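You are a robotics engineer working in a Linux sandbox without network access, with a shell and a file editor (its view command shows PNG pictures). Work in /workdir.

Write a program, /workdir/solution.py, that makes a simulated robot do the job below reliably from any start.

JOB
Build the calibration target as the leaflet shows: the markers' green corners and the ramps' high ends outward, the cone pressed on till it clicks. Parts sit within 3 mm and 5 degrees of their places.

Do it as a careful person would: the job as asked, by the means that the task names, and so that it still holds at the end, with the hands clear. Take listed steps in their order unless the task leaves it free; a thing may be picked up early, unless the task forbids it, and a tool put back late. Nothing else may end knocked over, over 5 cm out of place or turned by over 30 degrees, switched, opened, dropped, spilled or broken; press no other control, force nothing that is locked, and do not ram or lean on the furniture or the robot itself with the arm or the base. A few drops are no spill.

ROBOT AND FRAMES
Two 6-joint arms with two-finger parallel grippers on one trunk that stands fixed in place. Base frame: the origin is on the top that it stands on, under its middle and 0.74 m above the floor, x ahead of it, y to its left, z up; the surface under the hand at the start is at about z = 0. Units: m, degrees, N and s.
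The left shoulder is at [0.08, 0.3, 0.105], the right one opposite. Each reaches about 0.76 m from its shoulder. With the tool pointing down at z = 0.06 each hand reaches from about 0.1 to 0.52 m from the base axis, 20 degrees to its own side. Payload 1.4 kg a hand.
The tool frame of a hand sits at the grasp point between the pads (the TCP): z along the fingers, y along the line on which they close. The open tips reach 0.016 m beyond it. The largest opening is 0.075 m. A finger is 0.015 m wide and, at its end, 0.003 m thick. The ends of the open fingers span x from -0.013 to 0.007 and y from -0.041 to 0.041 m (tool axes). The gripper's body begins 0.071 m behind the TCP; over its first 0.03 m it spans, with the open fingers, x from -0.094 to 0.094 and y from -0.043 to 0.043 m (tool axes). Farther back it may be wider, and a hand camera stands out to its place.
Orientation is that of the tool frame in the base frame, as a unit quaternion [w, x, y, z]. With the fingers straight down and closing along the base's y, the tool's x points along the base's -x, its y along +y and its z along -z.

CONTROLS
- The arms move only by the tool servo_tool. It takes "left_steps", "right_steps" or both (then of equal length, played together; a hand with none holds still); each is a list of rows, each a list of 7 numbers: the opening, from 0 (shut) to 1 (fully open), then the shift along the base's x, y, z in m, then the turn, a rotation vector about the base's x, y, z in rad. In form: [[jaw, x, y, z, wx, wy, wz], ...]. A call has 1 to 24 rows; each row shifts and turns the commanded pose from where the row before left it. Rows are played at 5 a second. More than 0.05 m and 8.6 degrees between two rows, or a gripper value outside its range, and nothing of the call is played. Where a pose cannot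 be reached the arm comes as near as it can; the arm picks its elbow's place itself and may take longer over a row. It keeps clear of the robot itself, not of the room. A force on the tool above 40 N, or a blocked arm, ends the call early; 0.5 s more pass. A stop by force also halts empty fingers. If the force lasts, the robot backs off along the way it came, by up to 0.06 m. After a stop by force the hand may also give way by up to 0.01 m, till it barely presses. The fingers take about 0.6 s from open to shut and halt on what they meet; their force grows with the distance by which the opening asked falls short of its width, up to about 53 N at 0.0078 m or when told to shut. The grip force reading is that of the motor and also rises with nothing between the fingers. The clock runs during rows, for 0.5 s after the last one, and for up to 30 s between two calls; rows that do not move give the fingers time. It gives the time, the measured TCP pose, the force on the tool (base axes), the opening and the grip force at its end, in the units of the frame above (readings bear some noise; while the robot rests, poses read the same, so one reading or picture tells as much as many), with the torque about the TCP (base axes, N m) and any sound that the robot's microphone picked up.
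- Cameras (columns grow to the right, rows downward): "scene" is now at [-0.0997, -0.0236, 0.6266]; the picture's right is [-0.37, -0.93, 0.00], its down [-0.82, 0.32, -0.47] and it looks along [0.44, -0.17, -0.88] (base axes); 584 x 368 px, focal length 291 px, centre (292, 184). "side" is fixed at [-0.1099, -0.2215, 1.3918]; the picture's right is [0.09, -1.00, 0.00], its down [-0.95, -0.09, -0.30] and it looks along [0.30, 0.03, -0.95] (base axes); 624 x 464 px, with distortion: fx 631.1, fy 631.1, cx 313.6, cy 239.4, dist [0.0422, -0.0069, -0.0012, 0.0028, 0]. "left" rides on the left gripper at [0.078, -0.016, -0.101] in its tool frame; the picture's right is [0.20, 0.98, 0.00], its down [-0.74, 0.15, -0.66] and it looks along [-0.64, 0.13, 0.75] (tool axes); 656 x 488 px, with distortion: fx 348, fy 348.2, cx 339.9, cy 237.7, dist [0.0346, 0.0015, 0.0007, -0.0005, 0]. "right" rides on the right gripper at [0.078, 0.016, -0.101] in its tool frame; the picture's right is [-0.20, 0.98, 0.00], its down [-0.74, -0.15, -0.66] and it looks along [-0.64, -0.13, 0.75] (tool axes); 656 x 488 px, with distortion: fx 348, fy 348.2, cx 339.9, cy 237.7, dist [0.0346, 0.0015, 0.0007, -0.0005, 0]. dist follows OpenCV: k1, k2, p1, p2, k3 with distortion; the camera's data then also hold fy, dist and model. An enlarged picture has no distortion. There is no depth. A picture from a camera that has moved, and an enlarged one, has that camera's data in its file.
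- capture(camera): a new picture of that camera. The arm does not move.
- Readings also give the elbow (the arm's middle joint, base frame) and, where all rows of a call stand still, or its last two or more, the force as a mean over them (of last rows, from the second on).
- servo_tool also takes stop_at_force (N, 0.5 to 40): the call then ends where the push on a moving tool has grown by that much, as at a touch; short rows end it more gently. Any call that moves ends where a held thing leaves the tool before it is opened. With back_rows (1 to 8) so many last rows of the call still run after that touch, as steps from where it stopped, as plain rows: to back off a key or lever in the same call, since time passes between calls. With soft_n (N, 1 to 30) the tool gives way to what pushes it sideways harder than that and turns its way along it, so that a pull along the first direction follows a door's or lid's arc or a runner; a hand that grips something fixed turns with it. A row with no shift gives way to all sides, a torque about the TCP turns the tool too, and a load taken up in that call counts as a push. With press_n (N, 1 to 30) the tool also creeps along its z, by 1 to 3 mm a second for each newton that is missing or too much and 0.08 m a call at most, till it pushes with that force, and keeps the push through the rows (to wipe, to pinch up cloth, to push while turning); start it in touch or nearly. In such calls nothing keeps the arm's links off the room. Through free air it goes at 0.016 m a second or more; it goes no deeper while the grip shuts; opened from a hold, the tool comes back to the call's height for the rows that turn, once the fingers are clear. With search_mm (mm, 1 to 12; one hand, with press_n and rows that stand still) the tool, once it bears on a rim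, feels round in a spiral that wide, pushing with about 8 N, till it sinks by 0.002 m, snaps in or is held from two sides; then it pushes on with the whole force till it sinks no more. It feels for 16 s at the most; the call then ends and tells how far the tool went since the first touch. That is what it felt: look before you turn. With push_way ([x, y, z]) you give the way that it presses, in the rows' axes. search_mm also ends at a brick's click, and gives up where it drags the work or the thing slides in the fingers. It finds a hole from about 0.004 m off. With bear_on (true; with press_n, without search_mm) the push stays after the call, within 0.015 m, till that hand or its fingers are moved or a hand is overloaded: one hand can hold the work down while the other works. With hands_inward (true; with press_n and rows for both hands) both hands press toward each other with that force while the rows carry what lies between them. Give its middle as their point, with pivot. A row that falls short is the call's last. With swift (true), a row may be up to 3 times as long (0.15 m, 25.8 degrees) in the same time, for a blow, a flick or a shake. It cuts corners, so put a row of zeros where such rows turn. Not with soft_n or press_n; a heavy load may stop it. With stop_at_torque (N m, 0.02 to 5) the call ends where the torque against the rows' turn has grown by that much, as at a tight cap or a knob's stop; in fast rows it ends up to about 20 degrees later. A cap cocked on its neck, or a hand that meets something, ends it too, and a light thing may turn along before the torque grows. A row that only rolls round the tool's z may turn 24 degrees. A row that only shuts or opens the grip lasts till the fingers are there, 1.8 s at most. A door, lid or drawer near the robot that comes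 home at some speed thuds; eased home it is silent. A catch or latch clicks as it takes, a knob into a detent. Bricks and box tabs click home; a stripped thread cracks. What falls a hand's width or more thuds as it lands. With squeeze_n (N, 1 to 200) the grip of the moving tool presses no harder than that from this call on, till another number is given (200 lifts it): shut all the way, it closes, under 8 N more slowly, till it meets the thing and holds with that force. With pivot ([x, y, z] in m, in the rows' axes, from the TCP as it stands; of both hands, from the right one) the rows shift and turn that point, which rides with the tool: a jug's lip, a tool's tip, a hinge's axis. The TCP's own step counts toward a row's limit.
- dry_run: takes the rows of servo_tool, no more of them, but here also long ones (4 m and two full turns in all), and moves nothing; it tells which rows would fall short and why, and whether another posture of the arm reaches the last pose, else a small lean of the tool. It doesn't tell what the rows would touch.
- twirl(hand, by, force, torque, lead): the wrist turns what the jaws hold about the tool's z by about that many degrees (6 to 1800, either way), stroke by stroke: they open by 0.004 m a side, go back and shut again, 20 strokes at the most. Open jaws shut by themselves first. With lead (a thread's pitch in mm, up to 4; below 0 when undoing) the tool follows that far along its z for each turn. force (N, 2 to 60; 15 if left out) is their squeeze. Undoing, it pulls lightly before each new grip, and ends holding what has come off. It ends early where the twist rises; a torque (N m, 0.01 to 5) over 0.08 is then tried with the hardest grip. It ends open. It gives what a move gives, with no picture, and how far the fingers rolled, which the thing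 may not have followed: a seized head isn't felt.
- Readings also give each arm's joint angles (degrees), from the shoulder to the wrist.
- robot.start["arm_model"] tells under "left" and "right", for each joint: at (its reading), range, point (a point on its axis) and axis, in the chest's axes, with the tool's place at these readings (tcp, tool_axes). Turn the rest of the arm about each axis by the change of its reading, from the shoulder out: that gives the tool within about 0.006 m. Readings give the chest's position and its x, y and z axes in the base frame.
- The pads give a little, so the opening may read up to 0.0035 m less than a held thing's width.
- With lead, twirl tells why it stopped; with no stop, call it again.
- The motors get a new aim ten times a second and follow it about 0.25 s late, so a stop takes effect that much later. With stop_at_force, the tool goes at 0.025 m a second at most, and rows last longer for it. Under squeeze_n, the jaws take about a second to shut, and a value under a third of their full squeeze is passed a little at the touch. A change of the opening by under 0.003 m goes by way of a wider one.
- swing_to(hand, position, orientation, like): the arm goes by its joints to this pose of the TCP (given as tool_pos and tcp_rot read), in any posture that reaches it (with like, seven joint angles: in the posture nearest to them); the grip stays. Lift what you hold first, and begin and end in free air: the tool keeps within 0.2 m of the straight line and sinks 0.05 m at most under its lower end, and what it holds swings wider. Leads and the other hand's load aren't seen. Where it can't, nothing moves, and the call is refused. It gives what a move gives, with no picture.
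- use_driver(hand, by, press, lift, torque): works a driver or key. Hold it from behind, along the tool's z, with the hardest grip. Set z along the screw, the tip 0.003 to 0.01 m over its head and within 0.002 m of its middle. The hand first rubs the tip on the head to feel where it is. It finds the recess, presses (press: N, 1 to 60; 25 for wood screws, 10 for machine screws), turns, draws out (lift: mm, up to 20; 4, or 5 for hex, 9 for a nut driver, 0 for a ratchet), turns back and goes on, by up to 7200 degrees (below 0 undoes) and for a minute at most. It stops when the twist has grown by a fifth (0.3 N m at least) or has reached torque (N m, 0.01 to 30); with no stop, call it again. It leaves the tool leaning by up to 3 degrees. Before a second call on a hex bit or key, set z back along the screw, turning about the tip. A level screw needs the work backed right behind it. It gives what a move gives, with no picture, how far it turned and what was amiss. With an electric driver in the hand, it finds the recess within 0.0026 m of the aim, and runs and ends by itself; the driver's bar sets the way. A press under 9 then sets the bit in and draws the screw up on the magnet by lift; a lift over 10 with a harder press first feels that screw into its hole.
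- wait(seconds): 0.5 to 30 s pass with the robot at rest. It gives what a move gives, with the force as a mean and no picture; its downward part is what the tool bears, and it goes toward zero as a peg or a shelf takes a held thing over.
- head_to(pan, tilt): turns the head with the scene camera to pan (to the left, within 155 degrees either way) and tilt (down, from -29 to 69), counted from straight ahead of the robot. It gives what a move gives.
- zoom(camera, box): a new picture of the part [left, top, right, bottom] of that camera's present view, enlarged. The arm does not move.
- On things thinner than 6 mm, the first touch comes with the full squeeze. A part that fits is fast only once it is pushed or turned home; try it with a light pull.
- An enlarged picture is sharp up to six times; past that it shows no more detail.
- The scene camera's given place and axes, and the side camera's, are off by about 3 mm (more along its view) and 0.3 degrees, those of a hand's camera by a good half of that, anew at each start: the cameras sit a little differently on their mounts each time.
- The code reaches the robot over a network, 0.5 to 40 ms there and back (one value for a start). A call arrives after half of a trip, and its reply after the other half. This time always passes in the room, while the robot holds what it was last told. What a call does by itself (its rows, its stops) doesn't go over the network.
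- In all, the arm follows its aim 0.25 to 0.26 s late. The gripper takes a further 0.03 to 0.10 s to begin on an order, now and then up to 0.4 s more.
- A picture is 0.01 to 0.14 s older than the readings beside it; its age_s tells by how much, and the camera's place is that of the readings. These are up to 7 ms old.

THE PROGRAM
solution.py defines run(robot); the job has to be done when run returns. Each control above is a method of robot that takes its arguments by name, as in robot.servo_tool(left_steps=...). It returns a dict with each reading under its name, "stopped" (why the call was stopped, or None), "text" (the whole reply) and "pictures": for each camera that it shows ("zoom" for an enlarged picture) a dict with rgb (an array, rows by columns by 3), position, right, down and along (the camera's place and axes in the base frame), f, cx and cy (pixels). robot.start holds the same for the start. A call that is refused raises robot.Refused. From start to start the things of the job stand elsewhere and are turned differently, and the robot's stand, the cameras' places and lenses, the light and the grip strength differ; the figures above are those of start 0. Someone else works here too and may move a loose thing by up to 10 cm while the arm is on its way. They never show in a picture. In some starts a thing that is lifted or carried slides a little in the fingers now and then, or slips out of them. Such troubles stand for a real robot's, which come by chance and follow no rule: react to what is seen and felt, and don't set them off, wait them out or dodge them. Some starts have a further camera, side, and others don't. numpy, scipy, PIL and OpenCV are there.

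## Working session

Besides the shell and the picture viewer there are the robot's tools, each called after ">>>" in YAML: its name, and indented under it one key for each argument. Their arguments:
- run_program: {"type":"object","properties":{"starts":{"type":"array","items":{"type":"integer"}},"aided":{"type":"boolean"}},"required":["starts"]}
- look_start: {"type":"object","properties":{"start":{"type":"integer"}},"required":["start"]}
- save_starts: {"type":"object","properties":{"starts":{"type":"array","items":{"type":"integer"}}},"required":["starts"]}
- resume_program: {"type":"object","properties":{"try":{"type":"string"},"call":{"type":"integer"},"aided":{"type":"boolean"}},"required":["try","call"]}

Start 0 reads:
time: 0.0
left_tool_pos: [0.3958, 0.2952, 0.1127]
left_tcp_rot: [-0.011, -0.002, 1.0, -0.004]
left_contact_force: [-0.2, 0.2, 0.1]
left_torque: [-0.01, 0.03, 0.05]
left_grip_width: 0.075
left_grasp_force: 0.0
left_joint angles: [0.5, 25.3, 0.0, 76.6, 79.4, 89.5, 0.7]
left_elbow: [0.193, 0.2991, 0.3439]
right_tool_pos: [0.3963, -0.2958, 0.12]
right_tcp_rot: [-0.017, 0.002, 1.0, 0.003]
right_contact_force: [0.1, -0.1, -0.8]
right_torque: [0.0, 0.01, 0.0]
right_grip_width: 0.075
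right_grasp_force: 0.1
right_joint angles: [0.5, 26.3, 0.0, 73.6, 82.1, 89.6, 0.6]
right_elbow: [0.1969, -0.299, 0.342]
chest position: [0.0001, 0.0002, 0.1049]
chest axes: [[1.0, 0.0, 0.0], [0.0, 1.0, 0.0], [0.0, 0.0, 1.0]]
head pan, tilt: [-21.4, 61.6]
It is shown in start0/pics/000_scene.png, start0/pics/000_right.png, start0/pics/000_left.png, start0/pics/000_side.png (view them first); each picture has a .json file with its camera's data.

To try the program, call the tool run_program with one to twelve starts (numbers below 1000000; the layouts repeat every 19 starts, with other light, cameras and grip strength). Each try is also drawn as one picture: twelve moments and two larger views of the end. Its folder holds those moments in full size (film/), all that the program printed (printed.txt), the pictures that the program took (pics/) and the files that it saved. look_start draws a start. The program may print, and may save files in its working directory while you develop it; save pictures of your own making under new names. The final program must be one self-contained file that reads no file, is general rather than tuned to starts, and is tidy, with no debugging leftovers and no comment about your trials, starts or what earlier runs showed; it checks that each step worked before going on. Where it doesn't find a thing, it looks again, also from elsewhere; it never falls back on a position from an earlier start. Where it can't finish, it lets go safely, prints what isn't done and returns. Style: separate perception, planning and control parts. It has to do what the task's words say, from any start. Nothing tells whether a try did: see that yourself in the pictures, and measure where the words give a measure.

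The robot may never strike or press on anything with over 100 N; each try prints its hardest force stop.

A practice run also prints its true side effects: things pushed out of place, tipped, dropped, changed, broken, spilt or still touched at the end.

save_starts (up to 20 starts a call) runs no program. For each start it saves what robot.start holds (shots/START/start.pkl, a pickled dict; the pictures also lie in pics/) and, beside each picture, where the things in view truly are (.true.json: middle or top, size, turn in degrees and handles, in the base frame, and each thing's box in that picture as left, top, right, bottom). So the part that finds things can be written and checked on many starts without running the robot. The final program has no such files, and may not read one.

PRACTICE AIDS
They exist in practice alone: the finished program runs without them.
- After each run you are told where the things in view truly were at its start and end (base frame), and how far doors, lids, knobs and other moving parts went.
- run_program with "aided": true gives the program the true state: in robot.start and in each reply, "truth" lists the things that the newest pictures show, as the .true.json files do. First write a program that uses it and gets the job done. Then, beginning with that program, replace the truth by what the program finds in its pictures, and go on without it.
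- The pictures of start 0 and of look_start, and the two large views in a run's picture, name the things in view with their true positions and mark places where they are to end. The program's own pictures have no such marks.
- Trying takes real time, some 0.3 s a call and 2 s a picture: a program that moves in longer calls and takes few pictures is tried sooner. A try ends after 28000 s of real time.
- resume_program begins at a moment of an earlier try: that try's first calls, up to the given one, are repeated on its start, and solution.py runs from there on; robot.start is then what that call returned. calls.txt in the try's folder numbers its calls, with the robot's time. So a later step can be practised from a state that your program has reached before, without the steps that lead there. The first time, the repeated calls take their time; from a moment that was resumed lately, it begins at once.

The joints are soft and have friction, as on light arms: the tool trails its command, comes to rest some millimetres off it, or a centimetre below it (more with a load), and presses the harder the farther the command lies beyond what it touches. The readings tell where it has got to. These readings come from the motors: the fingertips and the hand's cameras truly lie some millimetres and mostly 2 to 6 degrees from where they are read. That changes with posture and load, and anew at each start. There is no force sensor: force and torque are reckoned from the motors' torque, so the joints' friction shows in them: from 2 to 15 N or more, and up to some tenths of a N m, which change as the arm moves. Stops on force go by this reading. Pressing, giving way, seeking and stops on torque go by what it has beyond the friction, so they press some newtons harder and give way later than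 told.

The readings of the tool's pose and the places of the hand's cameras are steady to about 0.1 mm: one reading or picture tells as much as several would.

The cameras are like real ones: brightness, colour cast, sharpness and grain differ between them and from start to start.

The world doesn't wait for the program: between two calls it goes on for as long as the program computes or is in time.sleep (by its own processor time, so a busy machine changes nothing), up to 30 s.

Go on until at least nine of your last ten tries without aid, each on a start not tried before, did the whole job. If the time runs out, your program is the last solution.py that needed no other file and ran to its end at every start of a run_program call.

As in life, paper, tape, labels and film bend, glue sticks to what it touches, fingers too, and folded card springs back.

```bash
cd /workdir; ls -laR . | head -50; cat start0/pics/*.json
```

```text
.:
total 16
drwxr-xr-x  4 agent agent 4096 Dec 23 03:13 .
drwxr-xr-x 22 root  root  4096 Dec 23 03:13 ..
drwxr-xr-x  2 agent agent 4096 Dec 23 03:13 pics
drwxr-xr-x  3 agent agent 4096 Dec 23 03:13 start0

./pics:
total 8
drwxr-xr-x 2 agent agent 4096 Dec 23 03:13 .
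drwxr-xr-x 4 agent agent 4096 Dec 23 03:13 ..

./start0:
total 12
drwxr-xr-x 3 agent agent 4096 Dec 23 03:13 .
drwxr-xr-x 4 agent agent 4096 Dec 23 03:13 ..
drwxr-xr-x 2 agent agent 4096 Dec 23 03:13 pics

./start0/pics:
total 1476
drwxr-xr-x 2 agent agent   4096 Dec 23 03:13 .
drwxr-xr-x 3 agent agent   4096 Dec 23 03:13 ..
-rw-r--r-- 1 agent agent    275 Jan  1  1970 000_left.json
-rw-r--r-- 1 agent agent 322234 Jan  1  1970 000_left.png
-rw-r--r-- 1 agent agent    278 Jan  1  1970 000_right.json
-rw-r--r-- 1 agent agent 398266 Jan  1  1970 000_right.png
-rw-r--r-- 1 agent agent    196 Jan  1  1970 000_scene.json
-rw-r--r-- 1 agent agent 347320 Jan  1  1970 000_scene.png
-rw-r--r-- 1 agent agent    278 Jan  1  1970 000_side.json
-rw-r--r-- 1 agent agent 412974 Jan  1  1970 000_side.png
{"position": [0.3202, 0.2794, 0.215], "right": [-0.2069, 0.9783, -0.0052], "down": [0.752, 0.1625, 0.6388], "along": [0.6258, 0.1282, -0.7694], "f": 348.0, "cx": 339.9, "cy": 237.7, "fy": 348.2, "dist": [0.0346, 0.0015, 0.0007, -0.0005, 0], "model": "radial", "age_s": 0.095}{"position": [0.3226, -0.2807, 0.2238], "right": [0.2052, 0.9787, -0.002], "down": [0.7604, -0.1582, 0.6299], "along": [0.6161, -0.1307, -0.7767], "f": 348.0, "cx": 339.9, "cy": 237.7, "fy": 348.2, "dist": [0.0346, 0.0015, 0.0007, -0.0005, 0], "model": "radial", "age_s": 0.094}{"position": [-0.0997, -0.0236, 0.6266], "right": [-0.3652, -0.9309, 0.0], "down": [-0.8192, 0.3214, -0.475], "along": [0.4422, -0.1735, -0.88], "f": 290.8, "cx": 292.0, "cy": 184.0, "age_s": 0.1}{"position": [-0.1099, -0.2215, 1.3918], "right": [0.0927, -0.9957, 0.0], "down": [-0.9508, -0.0885, -0.297], "along": [0.2957, 0.0275, -0.9549], "f": 631.1, "cx": 313.6, "cy": 239.4, "fy": 631.1, "dist": [0.0422, -0.0069, -0.0012, 0.0028, 0], "model":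 "radial", "age_s": 0.113}
```

View /workdir/start0/pics/000_scene.png

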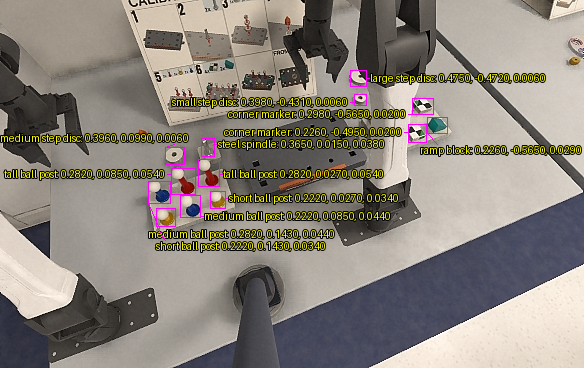

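View /workdir/start0/pics/000_right.png

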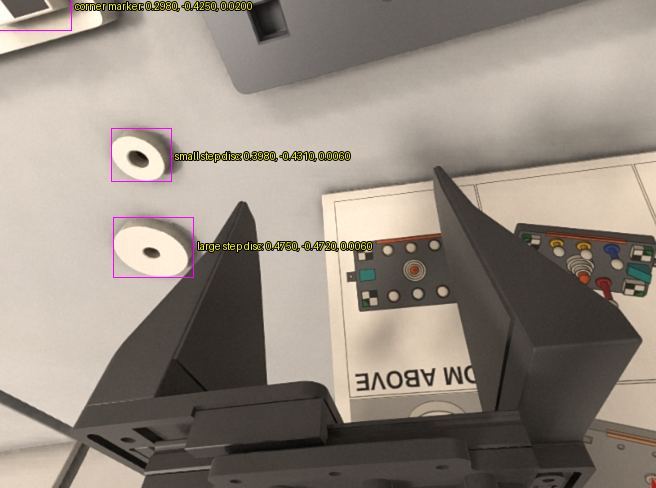

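View /workdir/start0/pics/000_left.png

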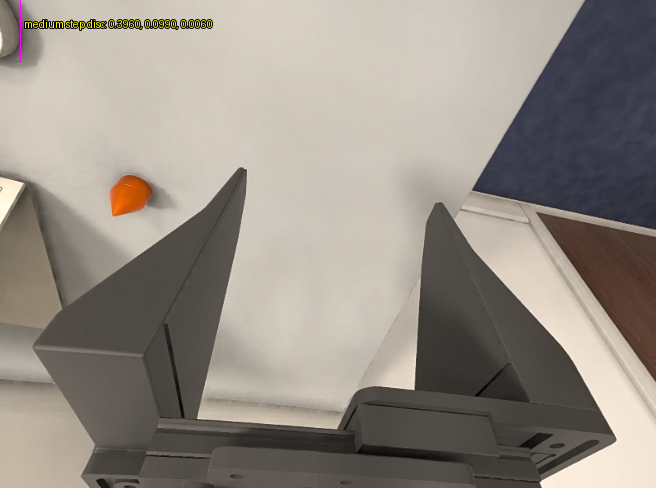

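View /workdir/start0/pics/000_side.png

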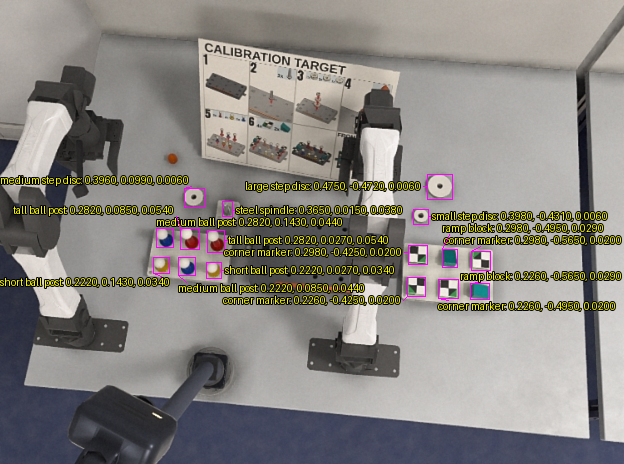

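>>> save_starts:
  starts: [0,1,2,3,4,5,6,7,8,9,10,11,12,13,14,15,16,17,18]

```text
shots/0: start.pkl, pics/000_scene.true.json, pics/000_right.true.json, pics/000_left.true.json, pics/000_side.true.json
shots/1: start.pkl, pics/000_scene.true.json, pics/000_right.true.json, pics/000_left.true.json, pics/000_side.true.json
shots/2: start.pkl, pics/000_scene.true.json, pics/000_right.true.json, pics/000_left.true.json, pics/000_side.true.json
shots/3: start.pkl, pics/000_scene.true.json, pics/000_right.true.json, pics/000_left.true.json, pics/000_side.true.json
shots/4: start.pkl, pics/000_scene.true.json, pics/000_right.true.json, pics/000_left.true.json, pics/000_side.true.json
shots/5: start.pkl, pics/000_scene.true.json, pics/000_right.true.json, pics/000_left.true.json, pics/000_side.true.json
shots/6: start.pkl, pics/000_scene.true.json, pics/000_right.true.json, pics/000_left.true.json, pics/000_side.true.json
shots/7: start.pkl, pics/000_scene.true.json, pics/000_right.true.json, pics/000_left.true.json, pics/000_side.true.json
shots/8: start.pkl, pics/000_scene.true.json, pics/000_right.true.json, pics/000_left.true.json, pics/000_side.true.json
shots/9: start.pkl, pics/000_scene.true.json, pics/000_right.true.json, pics/000_left.true.json, pics/000_side.true.json
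shots/10: start.pkl, pics/000_scene.true.json, pics/000_right.true.json, pics/000_left.true.json, pics/000_side.true.json
shots/11: start.pkl, pics/000_scene.true.json, pics/000_right.true.json, pics/000_left.true.json, pics/000_side.true.json
shots/12: start.pkl, pics/000_scene.true.json, pics/000_right.true.json, pics/000_left.true.json, pics/000_side.true.json
shots/13: start.pkl, pics/000_scene.true.json, pics/000_right.true.json, pics/000_left.true.json, pics/000_side.true.json
shots/14: start.pkl, pics/000_scene.true.json, pics/000_right.true.json, pics/000_left.true.json, pics/000_side.true.json
shots/15: start.pkl, pics/000_scene.true.json, pics/000_right.true.json, pics/000_left.true.json, pics/000_side.true.json
shots/16: start.pkl, pics/000_scene.true.json, pics/000_right.true.json, pics/000_left.true.json, pics/000_side.true.json
shots/17: start.pkl, pics/000_scene.true.json, pics/000_right.true.json, pics/000_left.true.json, pics/000_side.true.json
shots/18: start.pkl, pics/000_scene.true.json, pics/000_right.true.json, pics/000_left.true.json, pics/000_side.true.json
```

```bash
cd /workdir; ls shots/0/pics; cat shots/0/pics/000_side.true.json | head -c 5000; echo; python3 -c "
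import pickle
s=pickle.load(open('shots/0/start.pkl','rb'))
for k,v in s.items():
    if k!='pictures': print(k,':',v)
for k,v in s['pictures'].items(): print(k,{a:(b if a!='rgb' else b.shape) for a,b in v.items()})
"; nproc; free -g; python3 -c "import cv2,scipy,numpy,sys; print(cv2.__version__,scipy.__version__,numpy.__version__,sys.version)"; pip list 2>/dev/null
```

```text
000_left.json
000_left.png
000_left.true.json
000_right.json
000_right.png
000_right.true.json
000_scene.json
000_scene.png
000_scene.true.json
000_side.json
000_side.png
000_side.true.json
{"time_s": 0.0, "things": [{"name": "medium ball post", "centre": [0.282, 0.143, 0.044], "size": [0.031, 0.031, 0.075], "yaw": -90.0, "tilt": 0, "foot_top_z": [0.006, 0.081], "box": [156, 228, 173, 247]}, {"name": "short ball post", "centre": [0.222, 0.027, 0.034], "size": [0.031, 0.031, 0.055], "yaw": -90.0, "tilt": 0, "foot_top_z": [0.006, 0.061], "box": [206, 262, 221, 278]}, {"name": "short ball post", "centre": [0.222, 0.143, 0.034], "size": [0.031, 0.031, 0.055], "yaw": -90.0, "tilt": 0, "foot_top_z": [0.006, 0.061], "box": [153, 257, 169, 273]}, {"name": "tall ball post", "centre": [0.282, 0.027, 0.054], "size": [0.031, 0.031, 0.095], "yaw": -90.0, "tilt": 0, "foot_top_z": [0.006, 0.101], "box": [207, 230, 224, 252]}, {"name": "medium ball post", "centre": [0.222, 0.085, 0.044], "size": [0.031, 0.031, 0.075], "yaw": -90.0, "tilt": 0, "foot_top_z": [0.006, 0.081], "box": [178, 257, 195, 275]}, {"name": "tall ball post", "centre": [0.282, 0.085, 0.054], "size": [0.031, 0.031, 0.095], "yaw": -90.0, "tilt": 0, "foot_top_z": [0.006, 0.101], "box": [180, 228, 199, 249]}, {"name": "corner marker", "centre": [0.226, -0.425, 0.02], "size": [0.038, 0.038, 0.025], "yaw": -90.0, "tilt": 0, "foot_top_z": [0.007, 0.032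], "box": [407, 277, 425, 296]}, {"name": "corner marker", "centre": [0.226, -0.495, 0.02], "size": [0.038, 0.038, 0.025], "yaw": 0.0, "tilt": 0, "foot_top_z": [0.007, 0.032], "box": [438, 279, 458, 298]}, {"name": "corner marker", "centre": [0.298, -0.425, 0.02], "size": [0.038, 0.038, 0.025], "yaw": 0.0, "tilt": 0, "foot_top_z": [0.007, 0.032], "box": [408, 245, 427, 264]}, {"name": "corner marker", "centre": [0.298, -0.565, 0.02], "size": [0.038, 0.038, 0.025], "yaw": 180.0, "tilt": 0, "foot_top_z": [0.007, 0.032], "box": [471, 251, 490, 270]}, {"name": "ramp block", "centre": [0.226, -0.565, 0.029], "size": [0.038, 0.028, 0.043], "yaw": -90.0, "tilt": 0, "foot_top_z": [0.007, 0.05], "box": [470, 283, 489, 299]}, {"name": "ramp block", "centre": [0.298, -0.495, 0.029], "size": [0.038, 0.028, 0.043], "yaw": 0.0, "tilt": 0, "foot_top_z": [0.007, 0.05], "box": [442, 249, 457, 267]}, {"name": "steel spindle", "centre": [0.365, 0.015, 0.038], "size": [0.024, 0.024, 0.064], "yaw": -90.0, "tilt": 0, "foot_top_z": [0.006, 0.07], "box": [222, 201, 232, 216]}, {"name": "large step disc", "centre": [0.475, -0.472, 0.006], "size": [0.056, 0.056, 0.012], "yaw": -115.0, "tilt": 0, "foot_top_z": [0.0, 0.012], "box": [427, 174, 452, 199]}, {"name": "medium step disc", "centre": [0.396, 0.099, 0.006], "size": [0.044, 0.044, 0.012], "yaw": -107.0, "tilt": 0, "foot_top_z": [0.0, 0.012], "box": [184, 188, 204, 207]}, {"name": "small step disc", "centre": [0.398, -0.431, 0.006], "size": [0.032, 0.032, 0.012], "yaw": -107.0, "tilt": 0, "foot_top_z": [0.0, 0.012], "box": [413, 209, 428, 224]}]}
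stopped : None
text : time: 0.0
left_tool_pos: [0.3958, 0.2952, 0.1127]
left_tcp_rot: [-0.011, -0.002, 1.0, -0.004]
left_contact_force: [-0.2, 0.2, 0.1]
left_torque: [-0.01, 0.03, 0.05]
left_grip_width: 0.075
left_grasp_force: 0.0
left_joint angles: [0.5, 25.3, 0.0, 76.6, 79.4, 89.5, 0.7]
left_elbow: [0.193, 0.2991, 0.3439]
right_tool_pos: [0.3963, -0.2958, 0.12]
right_tcp_rot: [-0.017, 0.002, 1.0, 0.003]
right_contact_force: [0.1, -0.1, -0.8]
right_torque: [0.0, 0.01, 0.0]
right_grip_width: 0.075
right_grasp_force: 0.1
right_joint angles: [0.5, 26.3, 0.0, 73.6, 82.1, 89.6, 0.6]
right_elbow: [0.1969, -0.299, 0.342]
chest position: [0.0001, 0.0002, 0.1049]
chest axes: [[1.0, 0.0, 0.0], [0.0, 1.0, 0.0], [0.0, 0.0, 1.0]]
head pan, tilt: [-21.4, 61.6]
time : 0.0
left_tool_pos : [0.3958, 0.2952, 0.1127]
left_tcp_rot : [-0.011, -0.002, 1.0, -0.004]
left_contact_force : [-0.2, 0.2, 0.1]
left_torque : [-0.01, 0.03, 0.05]
left_grip_width : 0.075
left_grasp_force : 0.0
left_joint angles : [0.5, 25.3, 0.0, 76.6, 79.4, 89.5, 0.7]
left_elbow : [0.193, 0.2991, 0.3439]
right_tool_pos : [0.3963, -0.2958, 0.12]
right_tcp_rot : [-0.017, 0.002, 1.0, 0.003]
right_contact_force : [0.1, -0.1, -0.8]
right_torque : [0.0, 0.01, 0.0]
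right_grip_width : 0.075
right_grasp_force : 0.1
right_joint angles : [0.5, 26.3, 0.0, 73.6, 82.1, 89.6, 0.6]
right_elbow : [0.1969, -0.299, 0.342]
chest position : [0.0001, 0.0002, 0.1049]
chest axes : [[1.0, 0.0, 0.0], [0.0, 1.0, 0.0], [0.0, 0.0, 1.0]]
head pan, tilt : [-21.4, 61.6]
arm_model : {'left': {'at': [0.48, 25.32, 0.0, 76.57, 79.38, 89.48, 0.68], 'range': [[-148.0, 173.0], [-88.0, 118.0], [0.0, 0.0], [2.0, 175.0], [-88.0, 88.0], [2.0, 178.0], [-118.0, 118.0]], 'point': [[0.06, 0.3, -0.0409], [0.08, 0.2998, 0.0], [0.08, 0.2998, 0.0], [0.1929, 0.2989, 0.2387], [0.445, 0.2968, 0.2469], [0.4828, 0.2965, 0.1721], [0.4426, 0.2965, 0.1377]], 'axis': [[0.0, 0.0, -1.0], [0.0083, 1.0, 0.0], [0.0, 0.0, 0.0], [0.0083, 1.0, 0.0], [0.0083, 1.0, 0.0], [0.9997, -0.0083, -0.0221], [0.0222, 0.0089, 0.9997]], 'slides': [False, False, False, False, False, False, False], 'tcp': [0.3957, 0.2952, 0.0077], 'tool_axes': [[-0.9997, -0.0035, 0.0222], [-0.0037, 1.0, -0.0088], [-0.0222, -0.0089, -0.9997]]}, 'right': {'at': [0.46, 26.33, 0.0, 73.61, 82.07, 89.63, 0.62], 'range': [[-148.0, 173.0], [-88.0, 118.0], [0.0, 0.0], [2.0, 175.0], [-88.0, 88.0], [2.0, 178.0], [-118.0, 118.0]], 'point': [[0.06, -0.3, -0.0409], [0.08, -0.2998, 0.0], [0.08, -0.2998, 0.0], [0.1971, -0.2989, 0.2367], [0.4488, -0.2968, 0.2535], [0.4856, -0.2966, 0.1781], [0.4449, -0.2967, 0.1442]], 'axis': [[0.0, 0.0, 1.0], [-0.008, 1.0, 0.0], [0.0, 0.0, 0.0], [-0.008, 1.0, 0.0], [-0.008, 1.0, 0.0], [-0.9994, -0.008, 0.035], [-0.0351, 0.0062, -0.9994]], 'slides': [False, False, False, False, False, False, False], 'tcp': [0.3964, -0.2957, 0.0149], 'tool_axes': [[-0.9994, 0.0028, 0.0351], [0.003, 1.0, 0.0061], [-0.0351, 0.0062, -0.9994]]}}
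scene {'position': array([-0.0997, -0.0236,  0.6266]), 'right': array([-0.3652, -0.9309,  0.    ]), 'down': array([-0.8192,  0.3214, -0.475 ]), 'along': array([ 0.4422, -0.1735, -0.88  ]), 'f': 290.8, 'cx': 292.0, 'cy': 184.0, 'age_s': 0.1, 'rgb': (368, 584, 3)}
right {'position': array([ 0.3226, -0.2807,  0.2238]), 'right': array([ 0.2052,  0.9787, -0.002 ]), 'down': array([ 0.7604, -0.1582,  0.6299]), 'along': array([ 0.6161, -0.1307, -0.7767]), 'f': 348.0, 'cx': 339.9, 'cy': 237.7, 'fy': 348.2, 'dist': array([ 0.0346,  0.0015,  0.0007, -0.0005,  0.    ]), 'model': 'radial', 'age_s': 0.094, 'rgb': (488, 656, 3)}
left {'position': array([0.3202, 0.2794, 0.215 ]), 'right': array([-0.2069,  0.9783, -0.0052]), 'down': array([0.752 , 0.1625, 0.6388]), 'along': array([ 0.6258,  0.1282, -0.7694]), 'f': 348.0, 'cx': 339.9, 'cy': 237.7, 'fy': 348.2, 'dist': array([ 0.0346,  0.0015,  0.0007, -0.0005,  0.    ]), 'model': 'radial', 'age_s': 0.095, 'rgb': (488, 656, 3)}
side {'position': array([-0.1099, -0.2215,  1.3918]), 'right': array([ 0.0927, -0.9957,  0.    ]), 'down': array([-0.9508, -0.0885, -0.297 ]), 'along': array([ 0.2957,  0.0275, -0.9549]), 'f': 631.1, 'cx': 313.6, 'cy': 239.4, 'fy': 631.1, 'dist': array([ 0.0422, -0.0069, -0.0012,  0.0028,  0.    ]), 'model': 'radial', 'age_s': 0.113, 'rgb': (464, 624, 3)}
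2
               total        used        free      shared  buff/cache   available
Mem:               3           0           3           0           0           3
Swap:              0           0           0
4.12.0 1.16.1 2.3.5 3.13.15 (main, Aug  5 2026, 12:25:43) [GCC 15.3.0]
```

```bash
cd /workdir; mkdir -p dev view; cat > dev/mont.py <<'E'
import sys,cv2,numpy as np
def mont(files,out,cols=3,scale=1.0,labels=None,crop=None):
    ims=[]
    for i,f in enumerate(files):
        im=cv2.imread(f) if isinstance(f,str) else f
        if im is None: continue
        if crop: im=im[crop[1]:crop[3],crop[0]:crop[2]]
        im=cv2.resize(im,None,fx=scale,fy=scale,interpolation=cv2.INTER_AREA if scale<1 else cv2.INTER_CUBIC)
        lab=labels[i] if labels else (f[-28:] if isinstance(f,str) else '')
        cv2.putText(im,lab,(3,12),0,0.4,(0,0,255),1)
        ims.append(im)
    h=max(i.shape[0] for i in ims);w=max(i.shape[1] for i in ims)
    rows=(len(ims)+cols-1)//cols
    M=np.zeros((rows*h,cols*w,3),np.uint8)
    for k,im in enumerate(ims):
        M[(k//cols)*h:(k//cols)*h+im.shape[0],(k%cols)*w:(k%cols)*w+im.shape[1]]=im
    cv2.imwrite(out,M)
if __name__=='__main__':
    mont(sys.argv[4:],sys.argv[1],int(sys.argv[2]),float(sys.argv[3]))
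E
python3 dev/mont.py view/a.png 3 0.9 shots/{1,2,3,4,5,6,7,8,9}/pics/000_side.png
python3 - <<'E'
import json,glob
for s in range(19):
    T={}
    for f in glob.glob(f'/workdir/shots/{s}/pics/*.true.json'):
        j=json.load(open(f))
        for k in j:
            if k not in('time_s','things'): print(k,j[k])
        for t in j['things']:
            T[(t['name'],tuple(t['centre']))]=t
    print(s,len(T),'; '.join(f"{''.join(w[:2] for w in k[0].split())} {k[1][0]:.2f},{k[1][1]:.2f},{T[k]['yaw']:.0f}" for k in sorted(T)))
E
```

```text
0 16 coma 0.23,-0.49,0; coma 0.23,-0.42,-90; coma 0.30,-0.56,180; coma 0.30,-0.42,0; lastdi 0.47,-0.47,-115; mebapo 0.22,0.09,-90; mebapo 0.28,0.14,-90; mestdi 0.40,0.10,-107; rabl 0.23,-0.56,-90; rabl 0.30,-0.49,0; shbapo 0.22,0.03,-90; shbapo 0.22,0.14,-90; smstdi 0.40,-0.43,-107; stsp 0.36,0.01,-90; tabapo 0.28,0.03,-90; tabapo 0.28,0.09,-90
1 16 coma 0.23,-0.49,0; coma 0.23,-0.42,-90; coma 0.30,-0.56,180; coma 0.30,-0.42,0; lastdi 0.40,-0.49,-90; mebapo 0.22,0.09,-90; mebapo 0.28,0.14,-90; mestdi 0.42,0.11,-115; rabl 0.23,-0.56,-90; rabl 0.30,-0.49,0; shbapo 0.22,0.03,-90; shbapo 0.22,0.14,-90; smstdi 0.39,-0.34,-53; stsp 0.36,0.01,-90; tabapo 0.28,0.03,-90; tabapo 0.28,0.09,-90
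2 16 coma 0.23,-0.49,0; coma 0.23,-0.42,-90; coma 0.30,-0.56,180; coma 0.30,-0.42,0; lastdi 0.41,-0.54,-76; mebapo 0.22,0.09,-90; mebapo 0.28,0.14,-90; mestdi 0.48,0.06,-73; rabl 0.23,-0.56,-90; rabl 0.30,-0.49,0; shbapo 0.22,0.03,-90; shbapo 0.22,0.14,-90; smstdi 0.40,-0.38,-124; stsp 0.36,0.01,-90; tabapo 0.28,0.03,-90; tabapo 0.28,0.09,-90
3 16 coma 0.23,-0.49,0; coma 0.23,-0.42,-90; coma 0.30,-0.56,180; coma 0.30,-0.42,0; lastdi 0.42,-0.53,-81; mebapo 0.22,0.09,-90; mebapo 0.28,0.14,-90; mestdi 0.42,0.12,-101; rabl 0.23,-0.56,-90; rabl 0.30,-0.49,0; shbapo 0.22,0.03,-90; shbapo 0.22,0.14,-90; smstdi 0.45,-0.44,-103; stsp 0.36,0.01,-90; tabapo 0.28,0.03,-90; tabapo 0.28,0.09,-90
4 16 coma 0.23,-0.49,0; coma 0.23,-0.42,-90; coma 0.30,-0.56,180; coma 0.30,-0.42,0; lastdi 0.45,-0.51,-104; mebapo 0.22,0.09,-90; mebapo 0.28,0.14,-90; mestdi 0.38,0.08,-106; rabl 0.23,-0.56,-90; rabl 0.30,-0.49,0; shbapo 0.22,0.03,-90; shbapo 0.22,0.14,-90; smstdi 0.38,-0.38,-124; stsp 0.36,0.01,-90; tabapo 0.28,0.03,-90; tabapo 0.28,0.09,-90
5 16 coma 0.23,-0.49,0; coma 0.23,-0.42,-90; coma 0.30,-0.56,180; coma 0.30,-0.42,0; lastdi 0.46,-0.51,-94; mebapo 0.22,0.09,-90; mebapo 0.28,0.14,-90; mestdi 0.43,-0.03,-80; rabl 0.23,-0.56,-90; rabl 0.30,-0.49,0; shbapo 0.22,0.03,-90; shbapo 0.22,0.14,-90; smstdi 0.40,-0.34,-70; stsp 0.36,0.01,-90; tabapo 0.28,0.03,-90; tabapo 0.28,0.09,-90
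6 16 coma 0.23,-0.49,0; coma 0.23,-0.42,-90; coma 0.30,-0.56,180; coma 0.30,-0.42,0; lastdi 0.50,-0.42,-113; mebapo 0.22,0.09,-90; mebapo 0.28,0.14,-90; mestdi 0.37,0.10,-63; rabl 0.23,-0.56,-90; rabl 0.30,-0.49,0; shbapo 0.22,0.03,-90; shbapo 0.22,0.14,-90; smstdi 0.44,-0.34,-111; stsp 0.36,0.01,-90; tabapo 0.28,0.03,-90; tabapo 0.28,0.09,-90
7 16 coma 0.23,-0.49,0; coma 0.23,-0.42,-90; coma 0.30,-0.56,180; coma 0.30,-0.42,0; lastdi 0.48,-0.50,-115; mebapo 0.22,0.09,-90; mebapo 0.28,0.14,-90; mestdi 0.43,0.08,-75; rabl 0.23,-0.56,-90; rabl 0.30,-0.49,0; shbapo 0.22,0.03,-90; shbapo 0.22,0.14,-90; smstdi 0.45,-0.33,-64; stsp 0.36,0.01,-90; tabapo 0.28,0.03,-90; tabapo 0.28,0.09,-90
8 16 coma 0.23,-0.49,0; coma 0.23,-0.42,-90; coma 0.30,-0.56,180; coma 0.30,-0.42,0; lastdi 0.40,-0.50,-84; mebapo 0.22,0.09,-90; mebapo 0.28,0.14,-90; mestdi 0.45,0.03,-58; rabl 0.23,-0.56,-90; rabl 0.30,-0.49,0; shbapo 0.22,0.03,-90; shbapo 0.22,0.14,-90; smstdi 0.41,-0.42,-84; stsp 0.36,0.01,-90; tabapo 0.28,0.03,-90; tabapo 0.28,0.09,-90
9 16 coma 0.23,-0.49,0; coma 0.23,-0.42,-90; coma 0.30,-0.56,180; coma 0.30,-0.42,0; lastdi 0.39,-0.54,-70; mebapo 0.22,0.09,-90; mebapo 0.28,0.14,-90; mestdi 0.47,0.06,-126; rabl 0.23,-0.56,-90; rabl 0.30,-0.49,0; shbapo 0.22,0.03,-90; shbapo 0.22,0.14,-90; smstdi 0.42,-0.33,-77; stsp 0.36,0.01,-90; tabapo 0.28,0.03,-90; tabapo 0.28,0.09,-90
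10 16 coma 0.23,-0.49,0; coma 0.23,-0.42,-90; coma 0.30,-0.56,180; coma 0.30,-0.42,0; lastdi 0.49,-0.42,-107; mebapo 0.22,0.09,-90; mebapo 0.28,0.14,-90; mestdi 0.39,0.09,-89; rabl 0.23,-0.56,-90; rabl 0.30,-0.49,0; shbapo 0.22,0.03,-90; shbapo 0.22,0.14,-90; smstdi 0.40,-0.42,-67; stsp 0.36,0.01,-90; tabapo 0.28,0.03,-90; tabapo 0.28,0.09,-90
11 16 coma 0.23,-0.49,0; coma 0.23,-0.42,-90; coma 0.30,-0.56,180; coma 0.30,-0.42,0; lastdi 0.38,-0.53,-80; mebapo 0.22,0.09,-90; mebapo 0.28,0.14,-90; mestdi 0.45,-0.01,-123; rabl 0.23,-0.56,-90; rabl 0.30,-0.49,0; shbapo 0.22,0.03,-90; shbapo 0.22,0.14,-90; smstdi 0.39,-0.39,-69; stsp 0.36,0.01,-90; tabapo 0.28,0.03,-90; tabapo 0.28,0.09,-90
12 16 coma 0.23,-0.49,0; coma 0.23,-0.42,-90; coma 0.30,-0.56,180; coma 0.30,-0.42,0; lastdi 0.40,-0.55,-55; mebapo 0.22,0.09,-90; mebapo 0.28,0.14,-90; mestdi 0.46,0.09,-81; rabl 0.23,-0.56,-90; rabl 0.30,-0.49,0; shbapo 0.22,0.03,-90; shbapo 0.22,0.14,-90; smstdi 0.39,-0.43,-114; stsp 0.36,0.01,-90; tabapo 0.28,0.03,-90; tabapo 0.28,0.09,-90
13 16 coma 0.23,-0.49,0; coma 0.23,-0.42,-90; coma 0.30,-0.56,180; coma 0.30,-0.42,0; lastdi 0.41,-0.51,-106; mebapo 0.22,0.09,-90; mebapo 0.28,0.14,-90; mestdi 0.36,0.10,-73; rabl 0.23,-0.56,-90; rabl 0.30,-0.49,0; shbapo 0.22,0.03,-90; shbapo 0.22,0.14,-90; smstdi 0.37,-0.43,-93; stsp 0.36,0.01,-90; tabapo 0.28,0.03,-90; tabapo 0.28,0.09,-90
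14 16 coma 0.23,-0.49,0; coma 0.23,-0.42,-90; coma 0.30,-0.56,180; coma 0.30,-0.42,0; lastdi 0.41,-0.53,-102; mebapo 0.22,0.09,-90; mebapo 0.28,0.14,-90; mestdi 0.48,0.08,-66; rabl 0.23,-0.56,-90; rabl 0.30,-0.49,0; shbapo 0.22,0.03,-90; shbapo 0.22,0.14,-90; smstdi 0.45,-0.44,-124; stsp 0.36,0.01,-90; tabapo 0.28,0.03,-90; tabapo 0.28,0.09,-90
15 16 coma 0.23,-0.49,0; coma 0.23,-0.42,-90; coma 0.30,-0.56,180; coma 0.30,-0.42,0; lastdi 0.41,-0.54,-101; mebapo 0.22,0.09,-90; mebapo 0.28,0.14,-90; mestdi 0.40,0.09,-101; rabl 0.23,-0.56,-90; rabl 0.30,-0.49,0; shbapo 0.22,0.03,-90; shbapo 0.22,0.14,-90; smstdi 0.41,-0.39,-114; stsp 0.36,0.01,-90; tabapo 0.28,0.03,-90; tabapo 0.28,0.09,-90
16 16 coma 0.23,-0.49,0; coma 0.23,-0.42,-90; coma 0.30,-0.56,180; coma 0.30,-0.42,0; lastdi 0.41,-0.53,-101; mebapo 0.22,0.09,-90; mebapo 0.28,0.14,-90; mestdi 0.47,0.05,-89; rabl 0.23,-0.56,-90; rabl 0.30,-0.49,0; shbapo 0.22,0.03,-90; shbapo 0.22,0.14,-90; smstdi 0.39,-0.39,-112; stsp 0.36,0.01,-90; tabapo 0.28,0.03,-90; tabapo 0.28,0.09,-90
17 16 coma 0.23,-0.49,0; coma 0.23,-0.42,-90; coma 0.30,-0.56,180; coma 0.30,-0.42,0; lastdi 0.38,-0.54,-82; mebapo 0.22,0.09,-90; mebapo 0.28,0.14,-90; mestdi 0.35,0.09,-86; rabl 0.23,-0.56,-90; rabl 0.30,-0.49,0; shbapo 0.22,0.03,-90; shbapo 0.22,0.14,-90; smstdi 0.41,-0.43,-96; stsp 0.36,0.01,-90; tabapo 0.28,0.03,-90; tabapo 0.28,0.09,-90
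18 16 coma 0.23,-0.49,0; coma 0.23,-0.42,-90; coma 0.30,-0.56,180; coma 0.30,-0.42,0; lastdi 0.38,-0.51,-85; mebapo 0.22,0.09,-90; mebapo 0.28,0.14,-90; mestdi 0.41,0.10,-123; rabl 0.23,-0.56,-90; rabl 0.30,-0.49,0; shbapo 0.22,0.03,-90; shbapo 0.22,0.14,-90; smstdi 0.37,-0.37,-130; stsp 0.36,0.01,-90; tabapo 0.28,0.03,-90; tabapo 0.28,0.09,-90
```

View /workdir/view/a.png

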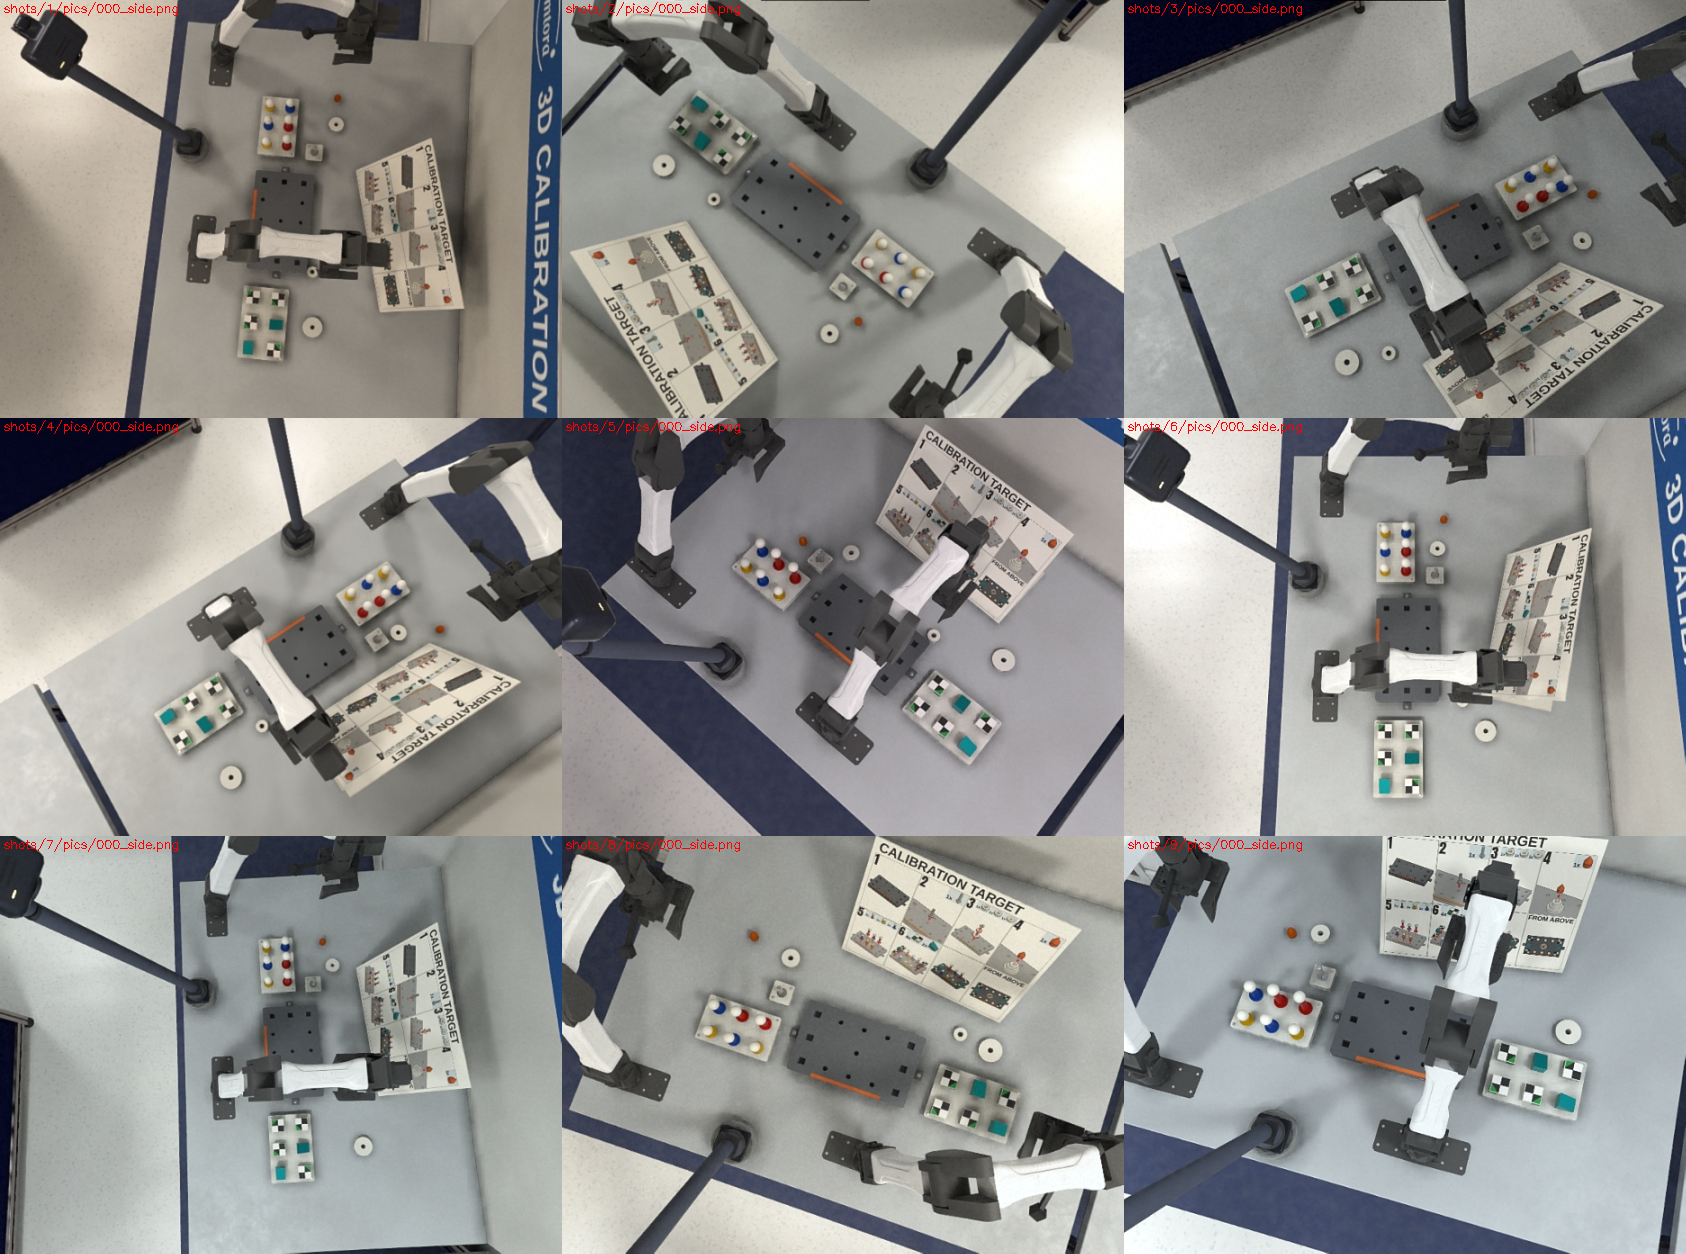

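```bash
cd /workdir; python3 - <<'E'
import pickle,json,glob
for s in range(19):
    S=pickle.load(open(f'shots/{s}/start.pkl','rb'))
    T={}
    for f in glob.glob(f'/workdir/shots/{s}/pics/*.true.json'):
        for t in json.load(open(f))['things']: T[t['name']]=t
    print(s,S['left_tool_pos'],S['right_tool_pos'],S['right_tcp_rot'],S['head pan, tilt'],S['pictures']['scene']['position'],S['pictures']['scene']['f'],S['pictures']['left']['f'],S['pictures']['right']['f'],S['pictures']['left']['rgb'].shape[:2],S['pictures']['scene']['rgb'].shape[:2],T['steel spindle']['centre'],'side' in S['pictures'])
E
cat > solution.py <<'E'
import numpy as np
def run(robot):
    r=robot.servo_tool(right_steps=[[1,-0.01,0,0.03,0,0,0]]*3+[[1,-0.015,-0.03,0,0,0,-0.08]]*12)
    print(r['text']); print(r.keys(), r['pictures'].keys())
    r=robot.head_to(pan=-17,tilt=42)
    print(r['text']); print(r['pictures'].keys())
    r=robot.capture(camera='scene')
    print(r['text'])
    r=robot.zoom(camera='scene',box=[170,60,414,230])
    print(r['text'], {k:(v if k!='rgb' else v.shape) for k,v in r['pictures']['zoom'].items()})
    for b in ([190,90,300,165],[285,90,395,165],[190,145,300,220],[285,145,395,220]):
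        r=robot.zoom(camera='scene',box=b)
    r=robot.head_to(pan=-27,tilt=56)
    r=robot.zoom(camera='scene',box=[212,134,372,234])
    r=robot.head_to(pan=10,tilt=56)
    r=robot.zoom(camera='scene',box=[212,134,372,234])
    r=robot.head_to(pan=-50,tilt=47)
    r=robot.zoom(camera='scene',box=[232,144,352,224])
E
```

```text
0 [0.3958, 0.2952, 0.1127] [0.3963, -0.2958, 0.12] [-0.017, 0.002, 1.0, 0.003] [-21.4, 61.6] [-0.0997 -0.0236  0.6266] 290.8 348.0 348.0 (488, 656) (368, 584) [0.365, 0.015, 0.038] True
1 [0.3969, 0.2953, 0.113] [0.3974, -0.2953, 0.1189] [-0.015, 0.002, 1.0, 0.003] [-20.7, 59.2] [-0.0969 -0.0239  0.6294] 245.8 348.0 348.0 (488, 656) (368, 584) [0.365, 0.015, 0.038] True
2 [0.3971, 0.2955, 0.1125] [0.1884, -0.6303, 0.1162] [-0.003, 0.003, 1.0, -0.008] [-12.0, 60.5] [-0.0953 -0.0138  0.628 ] 244.8 348.0 348.0 (488, 656) (368, 584) [0.365, 0.015, 0.038] True
3 [0.3966, 0.2959, 0.1129] [0.3972, -0.2959, 0.1188] [-0.016, 0.002, 1.0, 0.003] [-24.7, 60.4] [-0.0999 -0.0277  0.6281] 287.1 348.0 348.0 (488, 656) (368, 584) [0.365, 0.015, 0.038] True
4 [0.3981, 0.2949, 0.1125] [0.3969, -0.2954, 0.1191] [-0.017, 0.002, 1.0, 0.003] [-22.3, 48.7] [-0.0876 -0.0297  0.6429] 218.5 348.0 348.0 (488, 656) (368, 584) [0.365, 0.015, 0.038] True
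5 [0.3969, 0.2948, 0.1119] [0.3978, -0.2958, 0.1192] [-0.014, 0.002, 1.0, 0.004] [-16.1, 58.4] [-0.0942 -0.0189  0.6305] 294.8 348.0 348.0 (488, 656) (368, 584) [0.365, 0.015, 0.038] True
6 [0.3971, 0.2951, 0.1134] [0.3968, -0.2949, 0.119] [-0.017, -0.001, 1.0, 0.005] [-24.3, 54.2] [-0.0936 -0.03    0.6355] 268.2 348.0 348.0 (488, 656) (368, 584) [0.365, 0.015, 0.038] True
7 [0.3961, 0.2949, 0.1128] [0.3973, -0.2952, 0.119] [-0.016, 0.0, 1.0, 0.003] [-17.9, 54.9] [-0.0913 -0.0221  0.6347] 289.7 348.0 348.0 (488, 656) (368, 584) [0.365, 0.015, 0.038] True
8 [0.3968, 0.2951, 0.113] [0.1881, -0.6292, 0.1167] [-0.003, 0.004, 1.0, -0.005] [-10.2, 52.8] [-0.0868 -0.0131  0.6375] 231.5 348.0 348.0 (488, 656) (368, 584) [0.365, 0.015, 0.038] True
9 [0.3963, 0.2962, 0.1129] [0.3969, -0.2951, 0.119] [-0.016, 0.0, 1.0, 0.004] [-19.1, 52.4] [-0.0894 -0.0245  0.6379] 241.4 348.0 348.0 (488, 656) (368, 584) [0.365, 0.015, 0.038] True
10 [0.3968, 0.2945, 0.1126] [0.3974, -0.2952, 0.1187] [-0.015, 0.002, 1.0, 0.004] [-19.3, 54.8] [-0.0917 -0.0239  0.6348] 297.6 348.0 348.0 (488, 656) (368, 584) [0.365, 0.015, 0.038] True
11 [0.3959, 0.2951, 0.1128] [0.3975, -0.2951, 0.1193] [-0.015, 0.003, 1.0, 0.004] [-18.8, 58.3] [-0.0951 -0.0221  0.6306] 254.8 348.0 348.0 (488, 656) (368, 584) [0.365, 0.015, 0.038] True
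12 [0.3977, 0.2957, 0.113] [0.189, -0.628, 0.1165] [0.0, 0.003, 1.0, -0.004] [-16.4, 60.3] [-0.0964 -0.0187  0.6282] 273.0 348.0 348.0 (488, 656) (368, 584) [0.365, 0.015, 0.038] True
13 [0.3963, 0.2955, 0.1126] [0.1886, -0.629, 0.117] [-0.003, 0.003, 1.0, -0.006] [-14.7, 51.5] [-0.0869 -0.0191  0.6391] 246.8 348.0 348.0 (488, 656) (368, 584) [0.365, 0.015, 0.038] True
14 [0.3968, 0.2954, 0.1126] [0.1881, -0.6297, 0.1168] [-0.004, 0.004, 1.0, -0.008] [-16.6, 51.1] [-0.0872 -0.0217  0.6397] 281.9 348.0 348.0 (488, 656) (368, 584) [0.365, 0.015, 0.038] True
15 [0.3966, 0.2954, 0.1131] [0.3979, -0.2951, 0.1187] [-0.014, 0.0, 1.0, 0.003] [-11.3, 47.2] [-0.0821 -0.0155  0.6449] 230.8 348.0 348.0 (488, 656) (368, 584) [0.365, 0.015, 0.038] True
16 [0.3973, 0.2948, 0.113] [0.3977, -0.2948, 0.1193] [-0.015, -0.001, 1.0, 0.005] [-19.1, 52.0] [-0.0891 -0.0246  0.6384] 296.5 348.0 348.0 (488, 656) (368, 584) [0.365, 0.015, 0.038] True
17 [0.3956, 0.2946, 0.1133] [0.3969, -0.2955, 0.1198] [-0.016, 0.002, 1.0, 0.004] [-21.8, 58.7] [-0.0967 -0.0253  0.6301] 282.8 348.0 348.0 (488, 656) (368, 584) [0.365, 0.015, 0.038] True
18 [0.3931, 0.2953, 0.1147] [0.3973, -0.2954, 0.1188] [-0.016, 0.001, 1.0, 0.004] [-10.6, 46.3] [-0.0811 -0.0147  0.6463] 232.1 348.0 348.0 (488, 656) (368, 584) [0.365, 0.015, 0.038] True
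```

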